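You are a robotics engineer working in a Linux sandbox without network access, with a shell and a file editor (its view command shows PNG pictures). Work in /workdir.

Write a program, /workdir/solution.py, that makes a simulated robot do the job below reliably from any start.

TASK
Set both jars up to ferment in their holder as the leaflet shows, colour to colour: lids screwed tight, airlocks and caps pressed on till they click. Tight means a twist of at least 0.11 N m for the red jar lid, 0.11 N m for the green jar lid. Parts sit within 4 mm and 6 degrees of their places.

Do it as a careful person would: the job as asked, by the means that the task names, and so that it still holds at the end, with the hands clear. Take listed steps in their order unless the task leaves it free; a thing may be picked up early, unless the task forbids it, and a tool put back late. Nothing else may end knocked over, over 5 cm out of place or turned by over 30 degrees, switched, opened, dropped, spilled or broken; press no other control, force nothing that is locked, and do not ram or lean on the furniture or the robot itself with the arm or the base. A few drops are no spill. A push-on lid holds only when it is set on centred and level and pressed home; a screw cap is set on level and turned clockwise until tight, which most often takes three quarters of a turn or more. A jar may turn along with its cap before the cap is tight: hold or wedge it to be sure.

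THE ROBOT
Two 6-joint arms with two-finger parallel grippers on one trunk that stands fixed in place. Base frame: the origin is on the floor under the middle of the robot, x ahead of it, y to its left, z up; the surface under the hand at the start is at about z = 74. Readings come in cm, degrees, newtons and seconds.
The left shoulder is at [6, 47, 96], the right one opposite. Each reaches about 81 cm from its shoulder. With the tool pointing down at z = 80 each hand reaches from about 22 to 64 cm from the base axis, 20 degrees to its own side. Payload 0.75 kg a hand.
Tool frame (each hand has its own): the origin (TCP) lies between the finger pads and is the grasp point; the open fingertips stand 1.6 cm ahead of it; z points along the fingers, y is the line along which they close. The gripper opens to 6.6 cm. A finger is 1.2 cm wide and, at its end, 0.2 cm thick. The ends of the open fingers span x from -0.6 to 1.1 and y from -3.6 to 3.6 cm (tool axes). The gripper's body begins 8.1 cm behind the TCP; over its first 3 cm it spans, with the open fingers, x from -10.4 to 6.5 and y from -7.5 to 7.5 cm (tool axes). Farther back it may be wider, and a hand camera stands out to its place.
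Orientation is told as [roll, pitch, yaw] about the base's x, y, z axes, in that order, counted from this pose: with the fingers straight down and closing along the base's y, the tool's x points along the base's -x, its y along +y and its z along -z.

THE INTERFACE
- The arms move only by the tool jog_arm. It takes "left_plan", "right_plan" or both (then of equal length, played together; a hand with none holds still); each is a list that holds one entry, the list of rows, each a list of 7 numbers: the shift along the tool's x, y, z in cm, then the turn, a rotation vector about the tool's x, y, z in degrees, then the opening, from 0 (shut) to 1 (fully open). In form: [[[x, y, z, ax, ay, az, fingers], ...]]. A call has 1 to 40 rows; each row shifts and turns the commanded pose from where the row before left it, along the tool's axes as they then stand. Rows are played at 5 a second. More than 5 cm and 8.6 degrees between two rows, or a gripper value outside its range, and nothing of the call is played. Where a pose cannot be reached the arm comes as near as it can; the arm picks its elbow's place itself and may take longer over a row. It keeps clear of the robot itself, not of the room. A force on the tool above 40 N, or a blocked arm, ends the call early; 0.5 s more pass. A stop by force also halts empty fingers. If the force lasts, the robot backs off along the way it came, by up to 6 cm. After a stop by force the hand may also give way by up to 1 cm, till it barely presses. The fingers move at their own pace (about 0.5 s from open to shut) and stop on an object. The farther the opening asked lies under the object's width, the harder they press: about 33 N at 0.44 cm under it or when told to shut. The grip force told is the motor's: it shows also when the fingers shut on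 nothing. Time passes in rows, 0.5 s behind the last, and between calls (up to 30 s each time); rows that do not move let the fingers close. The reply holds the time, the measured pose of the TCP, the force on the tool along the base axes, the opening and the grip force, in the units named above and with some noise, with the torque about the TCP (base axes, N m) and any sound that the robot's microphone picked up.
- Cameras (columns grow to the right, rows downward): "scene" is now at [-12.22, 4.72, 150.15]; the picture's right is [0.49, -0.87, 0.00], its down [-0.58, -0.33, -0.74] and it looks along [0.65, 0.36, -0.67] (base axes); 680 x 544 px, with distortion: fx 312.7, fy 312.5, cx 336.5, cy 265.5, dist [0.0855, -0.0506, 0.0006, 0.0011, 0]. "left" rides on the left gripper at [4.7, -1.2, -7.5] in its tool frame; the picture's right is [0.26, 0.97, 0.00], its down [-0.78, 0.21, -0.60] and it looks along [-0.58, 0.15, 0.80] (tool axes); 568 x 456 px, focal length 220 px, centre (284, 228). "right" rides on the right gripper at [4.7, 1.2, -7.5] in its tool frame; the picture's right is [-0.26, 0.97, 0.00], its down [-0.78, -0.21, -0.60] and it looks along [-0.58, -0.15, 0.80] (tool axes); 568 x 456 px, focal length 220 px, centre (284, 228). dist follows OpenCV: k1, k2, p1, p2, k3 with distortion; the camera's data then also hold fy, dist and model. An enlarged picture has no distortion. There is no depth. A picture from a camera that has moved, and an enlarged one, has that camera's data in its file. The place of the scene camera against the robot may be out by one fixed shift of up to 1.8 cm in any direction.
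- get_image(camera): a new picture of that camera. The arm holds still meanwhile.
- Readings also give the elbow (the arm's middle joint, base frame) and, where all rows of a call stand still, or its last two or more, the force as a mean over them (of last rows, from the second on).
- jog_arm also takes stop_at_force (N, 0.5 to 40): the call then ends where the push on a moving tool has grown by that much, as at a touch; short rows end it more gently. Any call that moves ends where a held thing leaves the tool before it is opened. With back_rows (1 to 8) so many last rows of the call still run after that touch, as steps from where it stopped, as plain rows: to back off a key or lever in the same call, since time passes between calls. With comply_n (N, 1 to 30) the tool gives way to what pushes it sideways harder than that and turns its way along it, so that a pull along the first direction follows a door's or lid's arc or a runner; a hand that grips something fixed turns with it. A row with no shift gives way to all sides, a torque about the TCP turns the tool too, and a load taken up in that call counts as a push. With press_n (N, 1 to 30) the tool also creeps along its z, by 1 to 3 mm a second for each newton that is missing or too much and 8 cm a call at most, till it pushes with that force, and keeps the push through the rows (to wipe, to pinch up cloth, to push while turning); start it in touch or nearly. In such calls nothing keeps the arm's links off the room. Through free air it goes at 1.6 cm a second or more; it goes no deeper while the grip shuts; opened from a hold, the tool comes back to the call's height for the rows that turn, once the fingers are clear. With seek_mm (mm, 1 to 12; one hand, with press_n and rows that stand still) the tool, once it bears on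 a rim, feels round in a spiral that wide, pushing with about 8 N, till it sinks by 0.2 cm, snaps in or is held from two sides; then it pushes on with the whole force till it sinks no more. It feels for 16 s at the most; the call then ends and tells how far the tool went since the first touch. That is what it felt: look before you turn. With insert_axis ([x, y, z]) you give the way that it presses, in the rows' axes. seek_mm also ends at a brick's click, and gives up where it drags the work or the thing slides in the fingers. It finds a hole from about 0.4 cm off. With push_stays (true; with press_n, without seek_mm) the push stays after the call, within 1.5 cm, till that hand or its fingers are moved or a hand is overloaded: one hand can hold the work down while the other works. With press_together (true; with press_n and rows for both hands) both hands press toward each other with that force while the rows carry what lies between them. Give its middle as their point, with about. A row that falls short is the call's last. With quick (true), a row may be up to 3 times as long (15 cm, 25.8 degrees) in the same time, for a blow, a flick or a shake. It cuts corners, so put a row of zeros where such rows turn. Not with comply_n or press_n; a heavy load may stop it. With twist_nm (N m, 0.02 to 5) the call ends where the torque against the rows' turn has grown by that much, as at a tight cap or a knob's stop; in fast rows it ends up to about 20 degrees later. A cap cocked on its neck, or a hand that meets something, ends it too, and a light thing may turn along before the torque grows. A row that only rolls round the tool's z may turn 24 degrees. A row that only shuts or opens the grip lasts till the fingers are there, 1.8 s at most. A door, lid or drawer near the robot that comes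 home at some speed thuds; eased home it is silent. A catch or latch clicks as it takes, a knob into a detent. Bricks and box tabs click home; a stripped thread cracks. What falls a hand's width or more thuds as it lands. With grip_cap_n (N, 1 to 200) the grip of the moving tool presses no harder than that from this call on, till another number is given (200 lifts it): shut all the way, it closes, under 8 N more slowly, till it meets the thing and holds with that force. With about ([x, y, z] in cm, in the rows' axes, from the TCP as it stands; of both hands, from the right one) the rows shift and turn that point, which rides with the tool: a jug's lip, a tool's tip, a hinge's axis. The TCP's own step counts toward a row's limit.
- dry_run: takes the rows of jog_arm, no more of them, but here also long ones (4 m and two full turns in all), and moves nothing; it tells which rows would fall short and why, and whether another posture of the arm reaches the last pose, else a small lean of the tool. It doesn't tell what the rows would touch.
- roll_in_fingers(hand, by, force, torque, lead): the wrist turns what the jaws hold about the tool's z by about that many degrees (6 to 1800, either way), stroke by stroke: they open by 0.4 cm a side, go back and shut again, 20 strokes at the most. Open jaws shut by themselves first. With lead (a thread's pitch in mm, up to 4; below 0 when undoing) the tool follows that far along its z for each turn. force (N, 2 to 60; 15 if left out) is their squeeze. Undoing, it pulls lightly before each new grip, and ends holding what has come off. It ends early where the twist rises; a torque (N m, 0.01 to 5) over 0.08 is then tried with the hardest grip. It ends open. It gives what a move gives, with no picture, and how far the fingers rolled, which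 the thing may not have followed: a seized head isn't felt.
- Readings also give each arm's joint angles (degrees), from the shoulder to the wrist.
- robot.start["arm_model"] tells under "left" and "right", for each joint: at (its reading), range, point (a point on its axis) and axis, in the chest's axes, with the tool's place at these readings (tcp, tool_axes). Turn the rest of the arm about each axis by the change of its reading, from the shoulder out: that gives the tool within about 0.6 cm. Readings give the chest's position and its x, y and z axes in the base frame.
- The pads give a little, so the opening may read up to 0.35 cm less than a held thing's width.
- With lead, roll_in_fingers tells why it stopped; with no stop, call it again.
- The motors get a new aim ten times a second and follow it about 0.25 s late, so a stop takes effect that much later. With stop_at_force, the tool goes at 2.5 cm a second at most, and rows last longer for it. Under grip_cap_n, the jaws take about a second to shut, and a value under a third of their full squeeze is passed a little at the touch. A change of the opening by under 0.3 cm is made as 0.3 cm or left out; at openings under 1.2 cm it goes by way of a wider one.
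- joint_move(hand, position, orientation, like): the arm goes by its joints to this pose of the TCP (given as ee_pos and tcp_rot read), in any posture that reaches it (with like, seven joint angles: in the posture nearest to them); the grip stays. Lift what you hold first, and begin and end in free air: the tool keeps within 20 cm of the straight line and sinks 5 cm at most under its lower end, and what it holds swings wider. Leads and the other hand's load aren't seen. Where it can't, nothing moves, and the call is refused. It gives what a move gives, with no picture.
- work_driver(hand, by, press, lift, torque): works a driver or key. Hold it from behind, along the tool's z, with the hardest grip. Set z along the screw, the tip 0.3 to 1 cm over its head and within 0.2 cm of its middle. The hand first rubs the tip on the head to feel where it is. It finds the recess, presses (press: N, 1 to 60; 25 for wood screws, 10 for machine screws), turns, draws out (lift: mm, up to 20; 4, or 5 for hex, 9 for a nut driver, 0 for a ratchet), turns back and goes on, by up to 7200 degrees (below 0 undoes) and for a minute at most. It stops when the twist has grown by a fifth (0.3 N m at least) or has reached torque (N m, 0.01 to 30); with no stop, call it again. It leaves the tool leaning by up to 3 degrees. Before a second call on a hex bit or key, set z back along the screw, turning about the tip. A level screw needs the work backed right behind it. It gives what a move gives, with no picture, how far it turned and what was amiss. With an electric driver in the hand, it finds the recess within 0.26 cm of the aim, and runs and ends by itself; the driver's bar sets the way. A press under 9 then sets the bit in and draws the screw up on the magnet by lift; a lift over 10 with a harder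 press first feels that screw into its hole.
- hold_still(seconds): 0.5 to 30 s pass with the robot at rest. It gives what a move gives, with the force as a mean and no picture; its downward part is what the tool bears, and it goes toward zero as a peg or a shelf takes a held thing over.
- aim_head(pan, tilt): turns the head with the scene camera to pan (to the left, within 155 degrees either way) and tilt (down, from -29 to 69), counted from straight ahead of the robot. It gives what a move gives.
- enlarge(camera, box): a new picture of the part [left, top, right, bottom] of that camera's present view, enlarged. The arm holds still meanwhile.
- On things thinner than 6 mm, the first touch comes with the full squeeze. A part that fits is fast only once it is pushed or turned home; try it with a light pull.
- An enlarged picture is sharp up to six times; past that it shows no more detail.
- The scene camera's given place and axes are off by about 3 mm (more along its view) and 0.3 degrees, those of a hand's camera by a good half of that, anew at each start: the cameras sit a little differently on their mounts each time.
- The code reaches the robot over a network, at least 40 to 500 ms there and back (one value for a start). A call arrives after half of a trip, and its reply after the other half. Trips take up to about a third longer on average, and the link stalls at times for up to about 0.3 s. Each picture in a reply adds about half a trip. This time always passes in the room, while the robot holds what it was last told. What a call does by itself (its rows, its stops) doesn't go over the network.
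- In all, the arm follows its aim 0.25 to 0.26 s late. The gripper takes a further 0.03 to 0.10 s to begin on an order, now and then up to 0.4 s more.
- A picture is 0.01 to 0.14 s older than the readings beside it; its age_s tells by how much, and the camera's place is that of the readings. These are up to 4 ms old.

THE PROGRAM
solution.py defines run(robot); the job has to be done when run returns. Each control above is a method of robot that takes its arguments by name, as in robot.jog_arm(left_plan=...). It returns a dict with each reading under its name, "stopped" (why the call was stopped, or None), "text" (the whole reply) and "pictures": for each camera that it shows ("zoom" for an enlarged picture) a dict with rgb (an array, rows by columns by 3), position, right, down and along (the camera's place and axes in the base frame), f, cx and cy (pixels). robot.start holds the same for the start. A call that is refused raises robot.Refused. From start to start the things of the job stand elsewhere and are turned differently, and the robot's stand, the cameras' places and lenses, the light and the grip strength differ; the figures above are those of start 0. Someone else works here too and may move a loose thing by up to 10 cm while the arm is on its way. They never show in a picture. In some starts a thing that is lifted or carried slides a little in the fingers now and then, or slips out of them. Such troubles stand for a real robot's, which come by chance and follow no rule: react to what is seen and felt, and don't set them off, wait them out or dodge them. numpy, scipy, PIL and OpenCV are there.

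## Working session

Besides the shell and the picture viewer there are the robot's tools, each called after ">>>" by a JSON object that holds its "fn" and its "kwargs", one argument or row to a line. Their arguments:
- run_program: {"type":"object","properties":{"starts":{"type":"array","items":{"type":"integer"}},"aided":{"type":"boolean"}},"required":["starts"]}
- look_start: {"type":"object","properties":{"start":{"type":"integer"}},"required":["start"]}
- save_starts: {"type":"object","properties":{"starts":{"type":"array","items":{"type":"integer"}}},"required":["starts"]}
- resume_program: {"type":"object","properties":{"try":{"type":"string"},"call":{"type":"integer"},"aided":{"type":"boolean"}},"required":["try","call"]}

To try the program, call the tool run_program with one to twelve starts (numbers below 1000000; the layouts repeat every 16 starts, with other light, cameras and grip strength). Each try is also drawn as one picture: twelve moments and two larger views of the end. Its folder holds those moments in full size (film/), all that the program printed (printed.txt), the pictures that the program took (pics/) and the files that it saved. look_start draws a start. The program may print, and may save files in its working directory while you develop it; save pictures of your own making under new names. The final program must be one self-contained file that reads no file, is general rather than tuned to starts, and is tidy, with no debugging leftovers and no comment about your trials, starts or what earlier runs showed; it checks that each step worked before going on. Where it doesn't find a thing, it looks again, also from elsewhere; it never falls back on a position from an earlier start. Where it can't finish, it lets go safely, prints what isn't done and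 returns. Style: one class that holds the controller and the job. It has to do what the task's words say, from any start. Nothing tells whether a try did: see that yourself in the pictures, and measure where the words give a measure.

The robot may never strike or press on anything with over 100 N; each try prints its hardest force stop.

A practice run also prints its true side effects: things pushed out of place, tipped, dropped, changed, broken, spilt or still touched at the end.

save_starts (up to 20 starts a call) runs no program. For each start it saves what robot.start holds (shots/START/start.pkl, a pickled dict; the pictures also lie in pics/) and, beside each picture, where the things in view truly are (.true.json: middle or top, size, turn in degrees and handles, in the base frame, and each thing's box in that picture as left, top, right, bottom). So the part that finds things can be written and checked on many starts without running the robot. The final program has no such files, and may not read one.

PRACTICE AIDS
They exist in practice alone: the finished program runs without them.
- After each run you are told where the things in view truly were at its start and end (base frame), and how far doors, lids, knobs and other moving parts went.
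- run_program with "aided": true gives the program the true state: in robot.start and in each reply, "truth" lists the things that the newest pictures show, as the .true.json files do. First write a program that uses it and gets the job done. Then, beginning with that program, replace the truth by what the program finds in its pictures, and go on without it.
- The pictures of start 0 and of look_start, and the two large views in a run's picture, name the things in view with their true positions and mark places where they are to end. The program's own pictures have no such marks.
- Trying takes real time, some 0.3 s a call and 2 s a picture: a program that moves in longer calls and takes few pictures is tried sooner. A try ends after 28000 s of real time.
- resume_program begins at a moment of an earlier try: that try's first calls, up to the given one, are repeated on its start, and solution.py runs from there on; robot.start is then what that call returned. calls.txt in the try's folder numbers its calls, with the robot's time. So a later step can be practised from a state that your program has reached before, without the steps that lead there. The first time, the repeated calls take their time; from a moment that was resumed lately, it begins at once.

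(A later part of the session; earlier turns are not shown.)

```bash
cd /workdir; cat dev/src/f_job.py
```

```text
# ---------------------------------------------------------------- the controller and the job

TIGHT = 0.11
WAIST_PLAY = 0.2
RUN_UP = np.array([0.4, 1.0, 1.5])
NUDGES = [0.0, 0.0, -0.07, 0.07, 0.0, -0.13, 0.13]
CLICKING = ("airlock", "cap")
FINGERTIP = np.array([0.85, 0.0, 1.6])
RIM_OPENING = 2.8
ATTEMPTS = 8


class Fermenter:
    """Drives the arms through the leaflet's steps; a step that goes wrong raises RuntimeError and is tried anew."""

    def __init__(self, robot):
        self.robot, self.reading = robot, robot.start
        self.troubles = RuntimeError, ValueError, cv2.error, robot.Refused
        self.arms = {name: Record(name=name, aim=None, command=None, side=1, bias=np.zeros((2, 6)), balks=[],
                                  opening=FULL_OPENING, held=None, hold=None,
                                  lens=None, gains=None, errors=np.zeros(15), sightings=[]) for name in SHOULDER}
        self.left = self.arms["left"]
        self.world, self.holder, self.loose, self.stacks = None, None, [], {colour: [] for colour in FILLING}
        self.step, self.done, self.clicked, self.troubled = None, [], False, True

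    # ---- moving

    def take_over(self, arm):
        """Makes the arm's command the pose in which it stands."""
        arm.aim = self.joints(arm)
        arm.command = p, R = forward(arm.name, arm.aim)[:2]
        if arm.lens is None:
            arm.lens = camera_of(self.robot.start["pictures"][arm.name])
            arm.lens.eye, arm.lens.axes = (arm.lens.eye - p) @ R, arm.lens.axes @ R
        with suppress(self.robot.Refused):
            self.reading = self.robot.joint_move(hand=arm.name, position=self.reading[arm.name + "_ee_pos"],
                                                 orientation=self.reading[arm.name + "_tcp_rot"])

    def joints(self, arm):
        R = Rotation.from_euler("xyz", self.reading[arm.name + "_tcp_rot"], degrees=True).as_matrix() @ TOOL_DOWN
        return inverse(arm.name, np.array(self.reading[arm.name + "_ee_pos"]), R)

    def pose(self, arm):
        return pose_of(arm, self.joints(arm))

    def command(self, arm, aims):
        """Plays rows that take the arm's command through these joint angles."""
        rows, grip = [], 0.0 if arm.held else arm.opening / FULL_OPENING
        for aim in aims:
            step = step_to(arm, aim)
            for q in between(arm.aim, aim, int(max(np.linalg.norm(step[:3]) / 4.5, np.linalg.norm(step[3:]) / 8)) + 1):
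                (p, R), row = arm.command, np.round(step_to(arm, q), 2)
                arm.aim, arm.command = q, (p + R @ row[:3], R @ rotation(*row[3:]))
                rows.append([*row.tolist(), grip])
        for first in range(0, len(rows), 40):
            self.reading = self.robot.jog_arm(**{arm.name + "_plan": [rows[first:first + 40]]})
            self.clicked |= "snap" in self.reading["text"] or "click" in self.reading["text"]
            short = [told for name, told in self.reading.items() if "out of reach" in name]
            if short:
                arm.balks.append(self.joints(arm))
            if short or self.reading["stopped"]:
                reason = self.reading["stopped"] or short[0]
                self.take_over(arm)
                raise RuntimeError(f"the {arm.name} arm was stopped: {reason}")
        if arm.held and not self.grips(arm):
            raise RuntimeError(f"the {name_of(arm.held)} is not between the fingers")

    def grips(self, arm):
        return abs(self.reading[arm.name + "_opening"] - arm.hold.width) < 0.5

    def move(self, arm, path, push=0.0, learn=0.0):
        """Takes the joints along the path, allowing for their friction and for a downward push of the tool.

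        With learn, that share of the error at the end goes into the model of the friction.
        """
        start = last = self.joints(arm)
        push -= weight_of(arm.held)
        way, aims = np.zeros(6), []
        for q in path:
            turning = abs(q - last) > 0.04
            way, last = np.where(turning, np.sign(q - last), way), np.where(turning, q, last)
            aims += [at - lag(arm, at, way) + yielding(arm, at, push) for at in ([q] if aims else [start, q])]
        self.command(arm, aims + aims[-1:])
        reached = self.joints(arm)
        error = np.clip(reached - path[-1], -0.6, 0.6) * ((reached - start) * way > 0.3)
        arm.bias += learn * error * [way > 0, way < 0]

    def slide(self, arm, p, R, step=1.0, **options):
        """Moves the tool along a straight line."""
        p0, R0 = self.pose(arm)
        turn = rotvec(R @ R0.T)
        shares = between(0, 1, int(max(np.linalg.norm(p - p0) / step, np.linalg.norm(turn) / 4)) + 1)
        self.move(arm, [joints_for(arm, p0 + (p - p0) * s, rotation(*turn * s) @ R0) for s in shares], **options)

    def shift(self, arm, offset, **options):
        p, R = self.pose(arm)
        self.slide(arm, p + offset, R, **options)

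    def creep(self, arm, offset):
        """Shifts the tool a little, as nearly by offset as can be done without turning shoulder or elbow back.

        The arm follows small shifts smoothly but small turns only in jerks, and a joint that turns back sticks.
        """
        p, R, _ = forward(arm.name, arm.aim)
        J = wrist_motion(arm.name, arm.aim)
        waist, _, elbow = np.linalg.solve(J, offset)
        if waist * arm.side < -0.05:
            arm.side, waist = -arm.side, waist / 2 - WAIST_PLAY * arm.side
        elbow = np.clip(elbow, 0.0, offset[2] / J[2, 2])
        shift = J @ [arm.side * max(waist * arm.side, 0.0), (offset[2] - J[2, 2] * elbow) / J[2, 1], elbow]
        self.command(arm, [inverse(arm.name, p + share * shift, R) for share in (0.5, 1, 1)])

    def swing_through(self, arm, corners):
        """Moves from corner to corner by the joints, easing in and out."""
        path = []
        for a, b in zip(corners, corners[1:]):
            if abs(b - a).max() > 0.1:
                count = int(np.linalg.norm((b - a) * [1, 1, 1, 0.4, 0.5, 0.4]) / (2.5 if arm.held else 3.5)) + 2
                path += [a + (b - a) * np.sin(angle) ** 2 for angle in between(0, np.pi / 2, count)]
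        self.move(arm, path + corners[-1:], learn=0.3)

    def travel(self, arm, goal, touching=()):
        """Moves round what is on the map; after a trouble, high enough for a jar that may stand anywhere."""
        room = 1.5 if arm.held else 3.5
        floor = (TABLE + 16 + (arm.held is not None and height(arm.held))) * self.troubled
        self.swing_through(arm, plan_route(arm, self.world, self.joints(arm), goal, touching, room, floor))

    def park(self, arm):
        start, place = self.joints(arm), PARKED[arm.name]
        goal = inverse(arm.name, place, tool_axes(bearing(place - SHOULDER[arm.name]), 25 * (arm.held is not None)))
        if abs(goal - start).max() < 3:
            return
        if self.world:
            self.travel(arm, goal)
        else:
            self.swing_through(arm, [start, start - [0, 6, 0, 0, 0, 0], goal])

    def set_fingers(self, arm, opening):
        arm.held, arm.opening = None, opening
        self.command(arm, [arm.aim])

    # ---- seeing

    def table_picture(self):
        """The mosaic of the table from the head camera, the arms being out of its way."""
        for arm in self.arms.values():
            self.park(arm)
        self.reading = self.robot.aim_head(pan=15, tilt=50)
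        camera = camera_of(self.robot.get_image(camera="scene")["pictures"]["scene"])
        replies = [self.robot.enlarge(camera="scene", box=box) for box in tile_boxes(camera)]
        return mosaic([camera_of(reply["pictures"]["zoom"]) for reply in replies])

    def survey(self):
        """Maps the table: the holder with what is in it, the loose parts, and what else is in the way."""
        absent = sum(self.stacks.values(), [arm.held for arm in self.arms.values() if arm.held])
        wanted = [(kind, own_colour(kind, colour)) for kind in PARTS for colour in FILLING]
        for thing in absent:
            wanted.remove((thing.kind, thing.colour))
        table = read_table(self.table_picture(), wanted, self.loose, self.world, self.stacked)
        self.loose = [thing for thing in table.things if thing.kind in PARTS]
        self.holder, self.stacks = table.holder, self.stacked(table.holder)
        table.things = sum(self.stacks.values(), [table.holder] + table.things)
        self.world = table
        note("loose", [name_of(thing) for thing in self.loose])

    def stacked(self, holder):
        """The parts that are in place, as they stand if the holder is here."""
        return {colour: [moved(thing, (mouth_of(holder, colour) - stack[0].p) * [1, 1, 0]) for thing in stack]
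                for colour, stack in self.stacks.items()}

    def forget(self, part):
        """Takes a part off the map."""
        for things in (self.world.things, self.loose, *self.stacks.values()):
            things[:] = [thing for thing in things if thing is not part]

    def look(self, arm, points=None):
        """A view from the hand camera, enlarged round the points, with the fingers taken out."""
        self.reading = self.robot.hold_still(seconds=0.5)
        q = self.joints(arm)
        camera = hand_camera(arm, q)
        box = [0, 0, *map(int, camera.size)] if points is None else frame_round(camera, points)
        picture = self.robot.enlarge(camera=arm.name, box=box)["pictures"]["zoom"]
        told = camera_of(picture)
        camera.f, camera.centre, camera.size, camera.q = told.f, told.centre, told.size, q
        view = make_view(camera, picture["rgb"], white_balance(picture["rgb"]) if arm.gains is None else arm.gains)
        p, R = pose_of(arm, q)
        fingers = [hull_mask(view, finger_points(self.reading[arm.name + "_opening"], side) @ R.T + p, int(view.f / 40))
                   for side in (-1, 1)]
        grey = np.ptp(view.image, axis=2) < 14 + 0.12 * view.image.max(2)
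        dark = cv2.morphologyEx(((view.image.max(2) < 85) & grey).astype(np.uint8), cv2.MORPH_OPEN, np.ones((3, 3)))
        hide(view, cv2.dilate(dark * (fingers[0] | fingers[1]), np.ones((7, 7))) > 0)
        return view

    def calibrate(self, arm):
        """Learns how far the arm truly is from its readings, by looking at the mapped things from all sides."""
        gains = []
        for q in viewpoints(arm, self.world, np.array([middle(thing) for thing in self.world.things]), 8):
            self.travel(arm, q)
            view = self.look(arm)
            gains.append(white_balance(view.rgb))
            near = [thing for thing in self.world.things
                    if np.linalg.norm(thing.p - view.eye) < 45 and in_frame(view, middle(thing)[None], 0)[0]]
            doubt = 1 / (1 + len(arm.sightings)) ** 0.7
            spread = doubt * np.array([1.5, 1.5, 1.5, 4, 4, 4])
            result = fit(view, near, spread, view.eye, tries=[int(9000 * doubt)] * 2)
            if result.quality > 0.5:
                points = np.vstack([outline(thing, view.eye)[0][::6] for thing in near])
                seen = (points - view.eye) @ result.turn.T + view.eye + result.shift
                arm.sightings.append((view.q, points[shows(view, seen)], project(view, seen[shows(view, seen)])))
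                arm.errors = solve_errors(arm)
        arm.gains = np.median(gains, axis=0)
        if len(arm.sightings) < 4:
            arm.errors, arm.sightings = np.zeros(15), []
            raise RuntimeError(f"the {arm.name} hand's camera does not see what the head saw")

    def use(self, arm):
        """Makes an arm ready for work, the other being out of its way."""
        for other in self.arms.values():
            if other is not arm:
                self.park(other)
        if not arm.sightings:
            self.calibrate(arm)

    def scout(self, kind, colour):
        """Looks all over the table, with one hand camera after the other, for a part that the head does not see."""
        places = np.array([(x, y, TABLE) for x in range(26, 70, 10) for y in range(-20, 56, 10)])
        for arm in self.arms.values():
            self.use(arm)
            for q in viewpoints(arm, self.world, places, 8):
                self.travel(arm, q)
                view = self.look(arm)
                result = spot_from_hand(view, self.world, kind, colour)
                if result.quality > 0.62:
                    self.loose.append(result.thing)
                    self.world.things.append(result.thing)
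                    return [result.thing]
        raise RuntimeError(f"no {name_of(Record(kind=kind, colour=colour))} is to be seen")

    def find(self, arm, thing):
        """Looks closely at a thing that should rest in view and puts its place right; returns the correction."""
        view = self.look(arm, surroundings(thing, 1.5))
        result = fit(view, [thing], np.array([0.5, 0.5, 0.15, 0, 0, 4 * is_lying(thing)]), middle(thing))
        if result.quality < 0.55:
            self.forget(thing)
            raise RuntimeError(f"the {name_of(thing)} is not where it was")
        thing.p, thing.R = result.thing.p, result.thing.R
        return np.linalg.norm(result.shift)

    def inspect(self, part):
        """Looks at a part from several sides, to tell which way up it has come to rest."""
        arm, views = self.arms["left" if part.p[1] > 0 else "right"], []
        self.use(arm)
        for q in viewpoints(arm, self.world, middle(part)[None], 3):
            self.travel(arm, q)
            views.append(self.look(arm, surroundings(part, 2.5)))
        if views:
            result = find_pose(views, part)
            note("pose", "q%.2f" % result.quality, "pitch %.0f" % pitch_of(result.thing), middle(result.thing))
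            if result.quality < 0.6:
                self.forget(part)
                self.world.mirages.append(part)
                raise RuntimeError(f"the {name_of(part)} is not where it seemed to be")
            part.p, part.R = result.thing.p, result.thing.R

    def regard(self, arm):
        """Looks whether the held part has slid in the fingers, and notes how it sits now; returns how far it slid."""
        view = self.look(arm, surroundings(moved(arm.held, *self.pose(arm)), 3))
        p, R = pose_of(arm, view.q)
        held = moved(arm.held, p, R)
        result = fit_held(view, held, p, R)
        slide = np.linalg.norm(result.thing.p - held.p)
        if result.quality < 0.6 or slide < 0.4:
            return 0.0
        arm.held = moved(result.thing, -p @ R, R.T)
        return slide

    def measure(self, close=False):
        """Finds, in one picture, how the held part sits in the fingers and where the mouth for it is.

        From close above, the part hides most of the mouth, and the picture mainly tells its place to the side.
        """
        arm, base = self.left, self.base()
        held = moved(arm.held, *self.pose(arm))
        rim = self.mouth() + circle(radius(base) + 0.8 if base.kind in SHAPES else 5.5, -0.8 - 2 * close, 12)[0]
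        view = self.look(arm, np.vstack([surroundings(held, 0.6), rim]))
< truncated lines 286-430 >
...part for part in self.loose if span(part.p - self.holder.p) < 25 and not has_fallen(part)]
        for part in [part for part in near if part.kind != "jar"]:
            stacks = [stack_up_to(self.holder, colour, part.kind) for colour in FILLING]
            gone = list(PARTS)[:list(PARTS).index(part.kind)]
            later = with_things(self.world, sum(stacks, [t for t in self.world.things if t.kind not in gone]))
            hindrance = cheapest(ferry_grasps(self.arms, later, part)).cost
            note(name_of(part), "later costs %.1f" % hindrance)
            if hindrance > 8:
                grasps = ferry_grasps(self.arms, self.world, part)
                mouth = stacks[0][-1].p + PARTS[part.kind].seated * UP
                seatings = plan_seatings(self.left, later, part, mouth, stacks[0] + [self.holder])
                crowded = with_things(self.world, sum(stacks, self.world.things))
                plan = plan_ferry(self.left, crowded, part, grasps, seatings)
                if plan.cost < np.inf and plan.grasp.cost < hindrance - 3:
                    self.ferry(part, plan)

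    def fetch(self):
        """Takes the step's part, by way of a handier place if need be, in a hold in which it can be seated."""
        arm, step, colour = self.left, self.step, own_colour(self.step.kind, self.step.colour)
        parts = [part for part in self.loose if (part.kind, part.colour) == (step.kind, colour)]
        parts = [part for part in parts if not has_fallen(part)] or parts or self.scout(step.kind, colour)
        for part in parts:
            if step.attempts > 1 or has_fallen(part):
                self.inspect(part)
            if has_fallen(part):
                self.set_upright(part)
        seatings = plan_seatings(arm, self.world, parts[0], self.mouth(), self.stack() + [self.holder], step.tried)
        if not seatings:
            raise RuntimeError(f"the arm cannot bring the {step.kind} to the {step.colour} jar")
        plan, part = min(((plan_direct(arm, self.world, part, seatings), part) for part in parts),
                         key=lambda option: option[0].cost)
        if plan.cost > seatings[0].cost + 7:
            detour = plan_ferry(arm, self.world, part, ferry_grasps(self.arms, self.world, part), seatings)
            if detour.cost < plan.cost:
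                self.ferry(part, detour)
                plan, part = plan_direct(arm, self.world, detour.spot, seatings), detour.spot
        if plan.cost == np.inf:
            raise RuntimeError(f"neither hand can get at the {name_of(part)}")
        note("tilt", plan.seating.hold.tilt, "cost %.1f" % plan.cost)
        step.seating = plan.seating
        self.pick(part, plan.grasp)

    # ---- seating

    def hover(self):
        """The pose that has the held part upright on its line over the mouth, both in sight of the hand camera."""
        over = make_thing(self.step.kind, None, self.mouth() + PARTS[self.step.kind].gap * (UP + self.step.slant))
        return grasp_pose(actual_hold(self.left), over, self.step.seating.turn)

    def run_up(self):
        """Brings the held part to its line, every big joint going the way in which it is to go on from there.

        The line slants so that shoulder and elbow can steer the part to either side of it without turning back.
        """
        arm, step = self.left, self.step
        q = joints_for(arm, *self.hover())
        by_shoulder, by_elbow = descents(arm.name, q)
        slope = np.clip((by_shoulder + by_elbow) / 2, -0.22, 0.12)
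        step.slant, step.across = -slope * heading(q[0]), heading(q[0] + 90)
        for _ in range(4):
            p, R = self.hover()
            self.slide(arm, p - 0.15 * step.across - wrist_motion(arm.name, q) @ RUN_UP, R)
            self.slide(arm, p - 0.15 * step.across, R, step=0.4, learn=0.4)
            self.measure()
            lean, miss, arm.side = np.degrees(span(self.pose(arm)[1] @ arm.held.R[:, 2])), self.miss(), 1
            steer = slope + miss @ heading(q[0]) / max(-miss[2] - 0.3, 0.3)
            note("miss", miss, "radial %.2f across %.2f" % (miss @ heading(q[0]), miss @ step.across), "lean %.1f" % lean, "steer %.2f in %.2f %.2f" % (steer, by_elbow, by_shoulder))
            if lean < 1.5 and span(miss) < 0.7 and miss[2] < -1 and by_elbow + 0.04 < steer < by_shoulder - 0.04:
                return

    def lower(self, depth):
        """Brings the held part down its line in small steps, to this depth or till it meets something."""
        play, behind, free = PARTS[self.step.kind].play, 0.0, self.reading["left_ft_force"][2]
        for _ in range(40):
            miss = self.miss()
            drop = np.clip(depth - miss[2], 0, 0.15 if abs(miss[2]) < 0.5 else 0.3)
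            at_rim, push = -0.15 < miss[2] < 0.45, self.reading["left_ft_force"][2] - free
            met = push > 4.5 or behind > 0.2 + 2 * play if at_rim else behind > (0.2 if push > 4.5 else 0.7)
            if abs(miss @ self.step.across) > 0.55 * play and -0.8 < miss[2] < -0.15:
                drop = 0.0
            elif drop < 0.07 or met or miss[2] > -0.15 and span(miss) > 0.35:
                return
            most = 0.12 if miss[2] < -0.15 else 0.06
            steer = np.clip(0.6 * miss, -most, most) - self.step.slant * np.clip(-miss[2], 0, drop)
            self.creep(self.left, np.r_[steer[:2], -drop])
            behind = max(0.0, behind + 0.85 * drop - (self.depth() - miss[2]))
            note("  sink" if depth > 0 else "  creep", self.miss(), "behind %.2f" % behind, self.reading["left_ft_force"])

    def line_up(self):
        """Brings the held part close over its mouth; tells whether it is well in line."""
        play = PARTS[self.step.kind].play
        self.run_up()
        for _ in range(4):
            self.lower(-0.45)
            self.measure(close=True)
            miss = self.miss()
            across = miss @ self.step.across
            note("close miss", miss, "across %.2f" % across)
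            if span(miss - across * self.step.across) > play + 0.05 or miss[2] > -0.15:
                return span(miss) < play
            if abs(across) < 0.7 * play and miss[2] > -0.8:
                return True
        return False

    def seat(self):
        """Puts the held part into its mouth, aiming a little differently each time that it catches on the rim."""
        arm, step, reach = self.left, self.step, PARTS[self.step.kind].reach
        p, R = self.hover()
        self.travel(arm, joints_for(arm, p + 1.5 * UP, R), self.stack() + [self.holder])
        step.tried.append(arm.hold.tilt)
        nudges = list(NUDGES)
        for _ in range(12):
            step.nudge, self.clicked = nudges[0] * heading(step.seating.turn), False
            if self.line_up():
                self.lower(reach)
                if self.depth() > max(reach - 0.3, 0.45):
                    return self.enter()
                nudges.append(nudges.pop(0))
            self.shift(arm, (max(self.depth(), 0) + 0.6) * UP, step=0.4)
        raise RuntimeError(f"the {name_of(arm.held)} does not go in")

    def screw(self):
        """Turns the lid clockwise, stroke by stroke, pressing on it so that the jar stays put."""
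        arm, step, (first, last) = self.left, self.step, self.step.seating.arc
        if not arm.held:
            self.take_hold(self.stack()[-1], Record(arm=arm, hold=step.seating.hold, turn=step.seating.turn, aside=0))
        hold, turn = actual_hold(arm), step.seating.turn
        foot = self.mouth() + (step.nudge - self.miss()) * [1, 1, 0] - PARTS["lid"].reach * UP

        def arc(start, end):
            lid = make_thing("lid", None, foot - min(step.turned / 900, 0.6) * UP)
            turns = between(start, end, int(abs(end - start) / 6) + 1)
            return [joints_for(arm, *grasp_pose(hold, lid, at)) for at in turns]

        for _ in range(int(1200 / (first - last)) + 1):
            self.move(arm, arc(turn, last), push=np.interp(step.turned, [400, 430, 700, 900], [5, 12, 12, 15]))
            twist = self.reading["left_torque"][2]
            step.twists += [twist] * int(step.turned < 300)
            step.turned += turn - last
            note("turned %.0f depth %.2f" % (step.turned, self.depth()), self.reading["left_torque"], self.reading["left_ft_force"], self.reading["left_opening"])
            margin = np.interp(step.turned, [650, 950], [2.0, 1.3])
            step.tight = step.turned > 590 and twist - np.median(step.twists) > margin * TIGHT
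            if step.tight:
                return
            self.let_go(arm, FULL_OPENING)
            self.move(arm, arc(last, first))
            arm.held, turn = hold.held, first
            self.command(arm, [arm.aim])
        raise RuntimeError(f"the {step.colour} lid does not come tight")

    def press(self, most, give):
        """Pushes straight down, harder and harder, until there is a click or the tool has sunk by give."""
        arm, (start, R) = self.left, self.pose(self.left)
        aim = start
        for push in np.arange(3, most + 1, 2.5):
            p = self.pose(arm)[0]
            if self.clicked or start[2] - p[2] > give or self.reading["left_ft_force"][2] > 35:
                return
            aim = np.r_[(aim + 0.6 * (start - p))[:2], p[2] - 0.1]
            self.slide(arm, aim, R, push=push)
            note("push", push, self.pose(arm)[0] - start, self.reading["left_ft_force"])

    def look_from_above(self):
        """Takes the empty hand over the part put in last and checks it; returns the pose that touches its top."""
        arm, part = self.left, self.stack()[-1]
        top = point_on(part, height(part))
        seatings = plan_seatings(arm, self.world, make_thing("cap", None, top), top, self.stack() + [self.holder])
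        if not seatings:
            raise RuntimeError(f"the arm cannot get over the {name_of(part)}")
        R = tool_axes(seatings[0].turn, seatings[0].hold.tilt)
        self.set_fingers(arm, FULL_OPENING)
        self.travel(arm, joints_for(arm, top - R @ FINGERTIP + stand_off("cap", R), R))
        return point_on(self.check(), height(part)) - R @ FINGERTIP, R

    def press_from_above(self):
        """Presses the part home with a fingertip on either side of its top: harder than a grip on it can."""
        arm, (p, R) = self.left, self.look_from_above()
        self.set_fingers(arm, RIM_OPENING)
        self.slide(arm, p + 1.2 * UP, R, learn=0.5)
        self.slide(arm, p + 0.2 * UP, R, step=0.3)
        note("press error", self.pose(arm)[0] - p)
        self.press(26, 1.3)
        self.let_go(arm, RIM_OPENING)
        self.shift(arm, 1.2 * UP)
        self.set_fingers(arm, FULL_OPENING)
        self.slide(arm, p + stand_off("cap", R), R)

    def withdraw(self):
        """Lets go of the part that is in, and draws back to where the hand camera sees it."""
        arm, kind = self.left, PARTS[self.step.kind]
        self.let_go(arm, min(kind.width + kind.release, FULL_OPENING))
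        self.shift(arm, 2.5 * UP, step=0.6)
        self.set_fingers(arm, FULL_OPENING)
        self.shift(arm, stand_off(self.step.kind, self.pose(arm)[1]) - 1.5 * UP)

    # ---- the job

    def install(self):
        """Does what is left to do of the step."""
        arm, step = self.left, self.step
        step.attempts += 1
        if step.seating and not self.is_in() and self.is_lost():
            part = self.enter()
            try:
                self.look_from_above()
            except RuntimeError:
                self.forget(part)
        if not self.is_in():
            self.fetch()
            self.seat()
        if step.kind == "lid" and not step.tight:
            self.screw()
        if arm.held:
            if step.kind in CLICKING:
                self.press(18, PARTS[step.kind].seated - self.depth() + 0.2)
            self.withdraw()
        if step.kind in CLICKING and not self.clicked:
            self.press_from_above()
        self.check()
        if step.kind in CLICKING and not self.clicked:
            raise RuntimeError(f"the {step.colour} {step.kind} does not click")
        self.done.append((step.kind, step.colour))

    def free_hands(self):
        """Opens the fingers that have lost their part, or that hold one which is in."""
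        for arm in self.arms.values():
            if arm.held and arm is self.left and self.step and self.is_in():
                self.withdraw()
            elif arm.held and not self.grips(arm):
                self.set_fingers(arm, arm.hold.opening)
                self.shift(arm, 3 * UP)

    def empty_hands(self):
        """Sets down on the table what the hands still hold."""
        for arm in self.arms.values():
            if arm.held:
                plan = plan_release(arm, self.world, actual_hold(arm))
                if plan.cost == np.inf:
                    raise RuntimeError(f"there is no room for the {name_of(arm.held)}")
                self.put_down(plan)

    def prepare(self):
        with suppress(RuntimeError):
            self.use(self.arms["right"])
        self.use(self.left)
        self.clear_ahead()

    def stand_clear(self):
        self.empty_hands()
        for arm in self.arms.values():
            self.park(arm)

    def persist(self, action):
        """Tries an action, with a new map and empty hands after each trouble; tells whether it got done."""
        for _ in range(ATTEMPTS):
            try:
                if self.troubled:
                    self.survey()
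                    self.troubled = False
                    self.empty_hands()
                action()
                return True
            except self.troubles as trouble:
                print("Trouble:", trouble)
                note("TROUBLE", trouble, "" if type(trouble) is RuntimeError else traceback.format_exc())
                self.troubled = True
                with suppress(*self.troubles):
                    self.free_hands()
        return False

    def accomplish(self, kind, colour):
        """Does one step of the leaflet for one jar; tells whether it got done."""
        self.step = Record(kind=kind, colour=colour, seating=None, nudge=0.0, slant=0.0, tried=[], attempts=0)
        return self.persist(self.install)

    def run(self):
        for arm in self.arms.values():
            self.take_over(arm)
        if self.persist(self.prepare):
            colours = sorted(FILLING, key=lambda colour: -span(mouth_of(self.holder, colour) - SHOULDER["left"]))
            for kind in PARTS:
                colours = [colour for colour in colours if self.accomplish(kind, colour)]
        if not self.persist(self.stand_clear):
            with suppress(*self.troubles):
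                self.stand_clear()
        undone = [f"{kind} ({colour})" for kind in PARTS for colour in FILLING if (kind, colour) not in self.done]
        print("Not done: " + ", ".join(undone) if undone else "Both jars are set up.")


def run(robot):
    Fermenter(robot).run()
```

```bash
cd /workdir; ls runs/045_start73; cat runs/045_start73/printed.txt | tail -20
```

```text
calls.txt
film
film.png
log.pkl
pics
printed.txt
solution.py
trace.txt
Both jars are set up.
```

```bash
cd /workdir; sed -n 284,432p dev/src/f_job.py
```

```text
        rim = self.mouth() + circle(radius(base) + 0.8 if base.kind in SHAPES else 5.5, -0.8 - 2 * close, 12)[0]
        view = self.look(arm, np.vstack([surroundings(held, 0.6), rim]))
        p, R = pose_of(arm, view.q)
        result = fit_held(view, moved(arm.held, p, R), p, R)
        if result.quality < 0.45:
            raise RuntimeError(f"the {name_of(held)} does not sit in the fingers as it should")
        arm.held = moved(result.thing, -p @ R, R.T)
        hide(view, silhouette(view, result.thing, 4))
        ray = self.mouth() - view.eye
        start = ray * (mouth_level(held.kind) - self.mouth()[2]) / ray[2] * (not close)
        spread = [0.02, 0.15, 0.02, 0, 0, 0] if close else [0.4, 0.4, 0.13, 0.5, 0.5, base.kind == "holder"]
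        result = fit(view, [moved(base, start)], np.array(spread), self.mouth() + start, bearing(R[:, 1]) - 90)
        if result.quality > 0.48:
            for thing in self.stack() or [base]:
                thing.p = thing.p + start + result.shift
        elif not close:
            raise RuntimeError(f"the {name_of(base)} is not where it was")

    def check(self):
        """Makes sure that the part put in last is there; returns it as seen."""
        part = self.stack()[-1]
        view = self.look(self.left, surroundings(part, 2.5))
        result = fit(view, [part], np.array([0.3, 0.3, 0.3, 3, 3, 0]), middle(part))
        if result.quality < (0.37 if part.kind == "float" else 0.55) or result.shift[2] > 0.8:
            self.forget(part)
            raise RuntimeError(f"the {name_of(part)} is not in its place")
        return result.thing

    # ---- the step in hand

    def stack(self):
        return self.stacks[self.step.colour]

    def base(self):
        """The thing whose mouth takes the part."""
        return next(thing for thing in [self.holder] + self.stack() if thing.kind == PARTS[self.step.kind].base)

    def mouth(self):
        return mouth_of(self.base(), self.step.colour)

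    def miss(self):
        """The way from the held part's foot sideways to the line that it is to come down, and up to the mouth."""
        p, R = self.pose(self.left)
        way = self.mouth() + self.step.nudge - p - R @ self.left.held.p
        return way + self.step.slant * max(-way[2], 0)

    def depth(self):
        return self.miss()[2]

    def is_in(self):
        return any(thing.kind == self.step.kind for thing in self.stack())

    def is_lost(self):
        """Whether the map lacks a part such as the step needs."""
        colour = own_colour(self.step.kind, self.step.colour)
        return sum((t.kind, t.colour) == (self.step.kind, colour) for t in self.world.things) < (1 if colour else 2)

    def enter(self):
        """Maps the step's part as being in its place."""
        kind, colour = self.step.kind, self.step.colour
        part = make_thing(kind, own_colour(kind, colour), self.mouth() - PARTS[kind].seated * UP)
        self.stack().append(part)
        self.world.things.append(part)
        self.step.turned, self.step.twists, self.step.tight = 0.0, [], False
        return part

    # ---- fetching

    def take_hold(self, part, grasp):
        arm = grasp.arm
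        self.set_fingers(arm, grasp.hold.opening)
        p, R = aim_at(grasp, part)
        back = stand_off(part.kind, R)
        self.travel(arm, joints_for(arm, p + back, R))
        if self.find(arm, part) > 0.6:
            self.slide(arm, aim_at(grasp, part)[0] + back, R)
            self.find(arm, part)
        p, R = aim_at(grasp, part)
        self.slide(arm, p + 0.3 * back, R, learn=0.5)
        self.slide(arm, p, R, step=0.4, learn=0.3)
        note("grasp error", self.pose(arm)[0] - p, "force", self.reading[arm.name + "_ft_force"])
        p, R = self.pose(arm)
        arm.held, arm.hold = moved(part, -p @ R, R.T), grasp.hold
        arm.held.p[1] = 0.0
        self.command(arm, [arm.aim])
        note("width", self.reading[arm.name + "_opening"])

    def pick(self, part, grasp):
        """Lifts a part off the table; a jar that slides through the fingers is put back before it falls."""
        arm = grasp.arm
        self.use(arm)
        self.take_hold(part, grasp)
        self.forget(part)
        self.draw_in(arm, part)
        self.shift(arm, 3 * UP)
        if part.kind == "jar" and not has_fallen(part) and self.regard(arm) > 1.5:
            self.put_down(Record(release=grasp, spot=part))
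            raise RuntimeError(f"the {name_of(part)} slid in the fingers")

    def draw_in(self, arm, part):
        """Slides a held part nearer over the table if it is too heavy to be lifted so far out."""
        q = self.joints(arm)
        excess = loads(arm.name, q, weight_of(part))[0] - MOST_HEAVE
        if excess > 0:
            ways = [-(2 + 5.5 * excess) * heading(q[0] + angle) / heading(angle)[0] for angle in (0, -20, 20, -40, 40)]
            rooms = [room_to(self.world, part.p + UP + np.outer([0.5, 1], way)) for way in ways]
            way = ways[np.minimum(rooms, radius(part) + 1).argmax()]
            self.shift(arm, way, step=0.4)
            part.p = part.p + way

    def put_down(self, plan):
        """Sets the held part on the table at the plan's spot."""
        arm, spot = plan.release.arm, plan.spot
        p, R = grasp_pose(actual_hold(arm), spot, plan.release.turn)
        self.travel(arm, joints_for(arm, p + 2.5 * UP, R))
        if self.regard(arm):
            p, R = grasp_pose(actual_hold(arm), spot, plan.release.turn)
        self.slide(arm, p - 0.1 * UP, R, step=0.4)
        self.let_go(arm, arm.hold.opening)
        if round(pitch_of(spot)) in SLANTS[1:]:
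            spot = resting(spot.kind, spot.colour, middle(spot))
        self.loose.append(spot)
        self.world.things.append(spot)
        self.shift(arm, stand_off(spot.kind, R))
        self.find(arm, spot)

    def let_go(self, arm, opening):
        with suppress(RuntimeError):
            self.move(arm, [self.joints(arm)])
        self.set_fingers(arm, opening)

    def ferry(self, part, plan):
        self.pick(part, plan.grasp)
        self.put_down(plan)

    def set_upright(self, part):
        """Turns a fallen part over; how it then lies has to be seen anew."""
        plan = plan_righting(self.arms, self.world, part)
        if plan.cost == np.inf:
            raise RuntimeError(f"neither hand can set the {name_of(part)} upright")
        note("righting", plan.grasp.arm.name, plan.grasp.hold.tilt, "cost %.1f" % plan.cost, "pitch %.0f" % pitch_of(plan.spot), plan.spot.p)
        self.ferry(part, plan)
        raise RuntimeError(f"the {name_of(part)} had fallen over")

    def clear_ahead(self):
        """Moves those parts out of the holder's way that no hand could take once it is being filled."""
        near = [part for part in self.loose if span(part.p - self.holder.p) < 25 and not has_fallen(part)]
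        for part in [part for part in near if part.kind != "jar"]:
            stacks = [stack_up_to(self.holder, colour, part.kind) for colour in FILLING]
```

```bash
cd /workdir; for r in runs/045_*; do echo "== $r"; cat $r/printed.txt; done; cat dev/verify.py; cat dev/steps.py
```

```text
== runs/045_start70
Trouble: the green jar slid in the fingers
Both jars are set up.
== runs/045_start71
Both jars are set up.
== runs/045_start72
Both jars are set up.
== runs/045_start73
Both jars are set up.
== runs/045_start74
Trouble: the left arm was stopped: stopped in row 6 (left hand): the held thing left the tool; the commanded pose is now the measured one
Trouble: the left arm was stopped: stopped in row 19 (left hand): the held thing left the tool; the commanded pose is now the measured one
Both jars are set up.
== runs/045_start75
Both jars are set up.
== runs/045_start76
Trouble: the green airlock is not where it was
Both jars are set up.
== runs/045_start77
Trouble: the green airlock is not where it was
Both jars are set up.
== runs/045_start78
Trouble: the red jar is not where it was
Both jars are set up.
== runs/045_start79
Both jars are set up.
== runs/045_start80
Trouble: the green cap is not where it was
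Both jars are set up.
== runs/045_start81
Both jars are set up.
# usage: verify.py RUN... -> (aided) last known true place of each part against its goal, snaps, slides, drops
import sys,pickle,re,numpy as np
GOAL={'jar':80.5,'weight':84.4,'lid':86.5,'airlock':89.8,'float':90.8,'cap':93.1}
for run in sys.argv[1:]:
    L=pickle.load(open(f'/workdir/runs/{run}/log.pkl','rb')); C=[d for d in L if d['type']=='call']; T=[d['reply']['truth'] for d in C if d['reply'].get('truth')]
    tr=open(f'/workdir/runs/{run}/trace.txt').read(); o=f"{run}: snaps {tr.count('snap')} thuds {tr.count('thud')} slid {tr.count('] slid')} lineups {tr.count('line_up')} fmax {max(np.linalg.norm(d['reply'].get(h+'_ft_force',[0])) for d in C for h in ('left','right')):.0f}"
    if T:
        last={}
        for tt in T:
            for t in tt:
                if t['name'] not in('glass weight','airlock float'): last[t['name']]=t
        for col,jar in(('red','beet jar'),('green','bean jar')):
            j=np.array(last[jar]['centre'])
            for k,n in(('jar',jar),('weight','glass weight'),('lid',col+' jar lid'),('airlock',col+' airlock'),('float','airlock float'),('cap',col+' airlock cap')):
                c=[last[n]] if n in last else [t for tt in T for t in tt if t['name']==n and np.hypot(*(np.array(t['centre'])-j)[:2])<1.5]
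                t=c[-1] if c else None
                if not t or np.hypot(*(np.array(t['centre'])-j)[:2])>.35 or abs(t['centre'][2]-GOAL[k])>.11 or t['tilt']>3: o+=f' BAD {col} {k} {t and (t["centre"],t["tilt"])}'
    print(o)
# usage: steps.py RUN... -> one-line outline of the steps
import sys,re
for run in sys.argv[1:]:
    o=run+': '; k=0
    for l in open(f'/workdir/runs/{run}/trace.txt'):
        m=re.match(r'\s*\[(\d+)\] (?:t\d+ cpu\d+ )?(.*)',l)
        if not m: continue
        n,s=m[1],m[2].strip()
        if s.startswith('install'): o+=f' | {n} '+s[8:].replace(' green','G').replace(' red','R')
        elif s.startswith('tilt'): o+=' t'+s.split()[1]
        elif s.startswith('line_up'): o+=' L'
        elif s.startswith('TROUBLE'): o+=f' !{n}({s[8:].replace("the ","")[:32]})'
        elif s.startswith(('ferry','scout','calibrate r','press_from')): o+=f' {s.split()[0][:5]}'
    print(o)
```

```bash
cd /workdir/dev; python3 steps.py $(cd ../runs; ls -d 045_*)
```

```text
045_start70:  calib | 61 jarR t25 L | 105 jarG t25 !124(green jar slid in fingers) | 133 jarG t25 L | 187 weightR t25 L | 229 weightG t25 L | 271 lidR t25 L | 349 lidG t25 L | 419 airlockR ferry t60 L | 480 airlockG ferry t60 L | 541 floatR t25 L | 579 floatG t35 L | 622 capR t25 L | 662 capG t25 L
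045_start71:  calib | 61 jarR t25 L | 102 jarG t25 L | 146 weightR t25 L | 188 weightG t25 L | 230 lidR t25 L | 301 lidG t25 L | 370 airlockR t60 L | 412 airlockG ferry t60 L | 470 floatR t30 L | 507 floatG ferry t25 L | 563 capR t30 L L L L L L | 715 capG t25 L
045_start72:  calib | 61 jarR t25 L | 105 jarG t25 L | 152 weightR t25 L | 202 weightG t25 L | 245 lidR t25 L L L | 377 lidG t25 L | 443 airlockR ferry t60 L | 505 airlockG ferry t60 L | 563 floatR ferry t30 L | 624 floatG ferry t25 L | 682 capR t30 L L | 749 capG t25 L
045_start73:  calib | 61 jarG t40 L | 104 jarR t25 L | 147 weightG t35 L | 201 weightR t25 L | 244 lidG t40 L | 315 lidR t25 L | 385 airlockG ferry t55 L | 449 airlockR ferry t60 L | 507 floatG t40 L | 547 floatR ferry t25 L | 602 capG ferry t40 L L L L L L L | 784 capR ferry t25 L L L L L L
045_start74:  calib | 61 jarG t25 L | 107 jarR t25 !119(left arm was stopped: stopped in) | 130 jarR t25 L | 179 weightG t25 L | 221 weightR t25 L | 265 lidG t25 L | 336 lidR t25 L | 404 airlockG ferry t60 L | 465 airlockR ferry t60 !495(left arm was stopped: stopped in) | 506 airlockR ferry t60 L | 578 floatG t25 L | 616 floatR t30 L | 654 capG ferry t25 L | 711 capR t30 L
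045_start75:  calib | 61 jarG t25 L | 104 jarR t25 L | 149 weightG t25 L | 194 weightR t25 L | 238 lidG t25 L | 307 lidR t25 L | 375 airlockG ferry t60 L | 436 airlockR ferry t60 L | 501 floatG t25 L | 538 floatR t25 L | 575 capG t25 L press | 635 capR t25 L L
045_start76:  calib ferry | 77 jarG t25 L | 122 jarR t25 L | 167 weightG t25 L | 210 weightR t25 L | 253 lidG t25 L L | 341 lidR t25 L | 415 airlockG ferry !420(green airlock is not where it wa) | 427 airlockG t60 L | 477 airlockR t60 L | 516 floatG t30 L | 554 floatR t30 L | 593 capG t25 L | 634 capR ferry t25 L press
045_start77:  calib | 61 jarG t30 L | 104 jarR t25 L | 150 weightG t30 L | 197 weightR t25 L | 241 lidG t30 L | 311 lidR t25 L | 380 airlockG ferry !385(green airlock is not where it wa) | 394 airlockG ferry t60 L | 464 airlockR ferry t60 L | 523 floatG t35 L | 559 floatR t25 L | 596 capG ferry t30 L L L L | 708 capR t30 L
045_start78:  calib | 61 jarG t25 L | 106 jarR t25 !110(red jar is not where it was) | 119 jarR t25 L | 173 weightG t25 L | 216 weightR t25 L | 258 lidG t25 L | 330 lidR t25 L | 405 airlockG ferry t60 L | 468 airlockR ferry t60 L | 529 floatG t25 L | 564 floatR t35 L | 602 capG t25 L | 643 capR t25 L L
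045_start79:  calib | 61 jarR t30 L | 105 jarG t35 L | 159 weightR t30 L | 205 weightG t25 L | 249 lidR t30 L | 317 lidG t25 L | 387 airlockR t70 L | 434 airlockG t55 L | 477 floatR t35 L | 514 floatG t35 L | 551 capR t30 L | 590 capG ferry t25 L
045_start80:  calib | 62 jarG t25 L | 104 jarR t25 L | 151 weightG t25 L | 195 weightR t25 L | 239 lidG t25 L | 306 lidR t25 L | 375 airlockG t65 L | 416 airlockR ferry t60 L | 475 floatG t25 L | 514 floatR t25 L | 551 capG t25 !555(green cap is not where it was) | 564 capG t25 L | 614 capR t25 L L L L
045_start81:  calib | 61 jarG t40 L | 103 jarR t25 L | 149 weightG t40 L | 192 weightR t25 L | 237 lidG t40 L | 308 lidR t25 L L L | 427 airlockG ferry t55 L | 492 airlockR t70 L | 530 floatG t40 L | 569 floatR t40 L | 606 capG t40 L | 647 capR ferry t25 L
```

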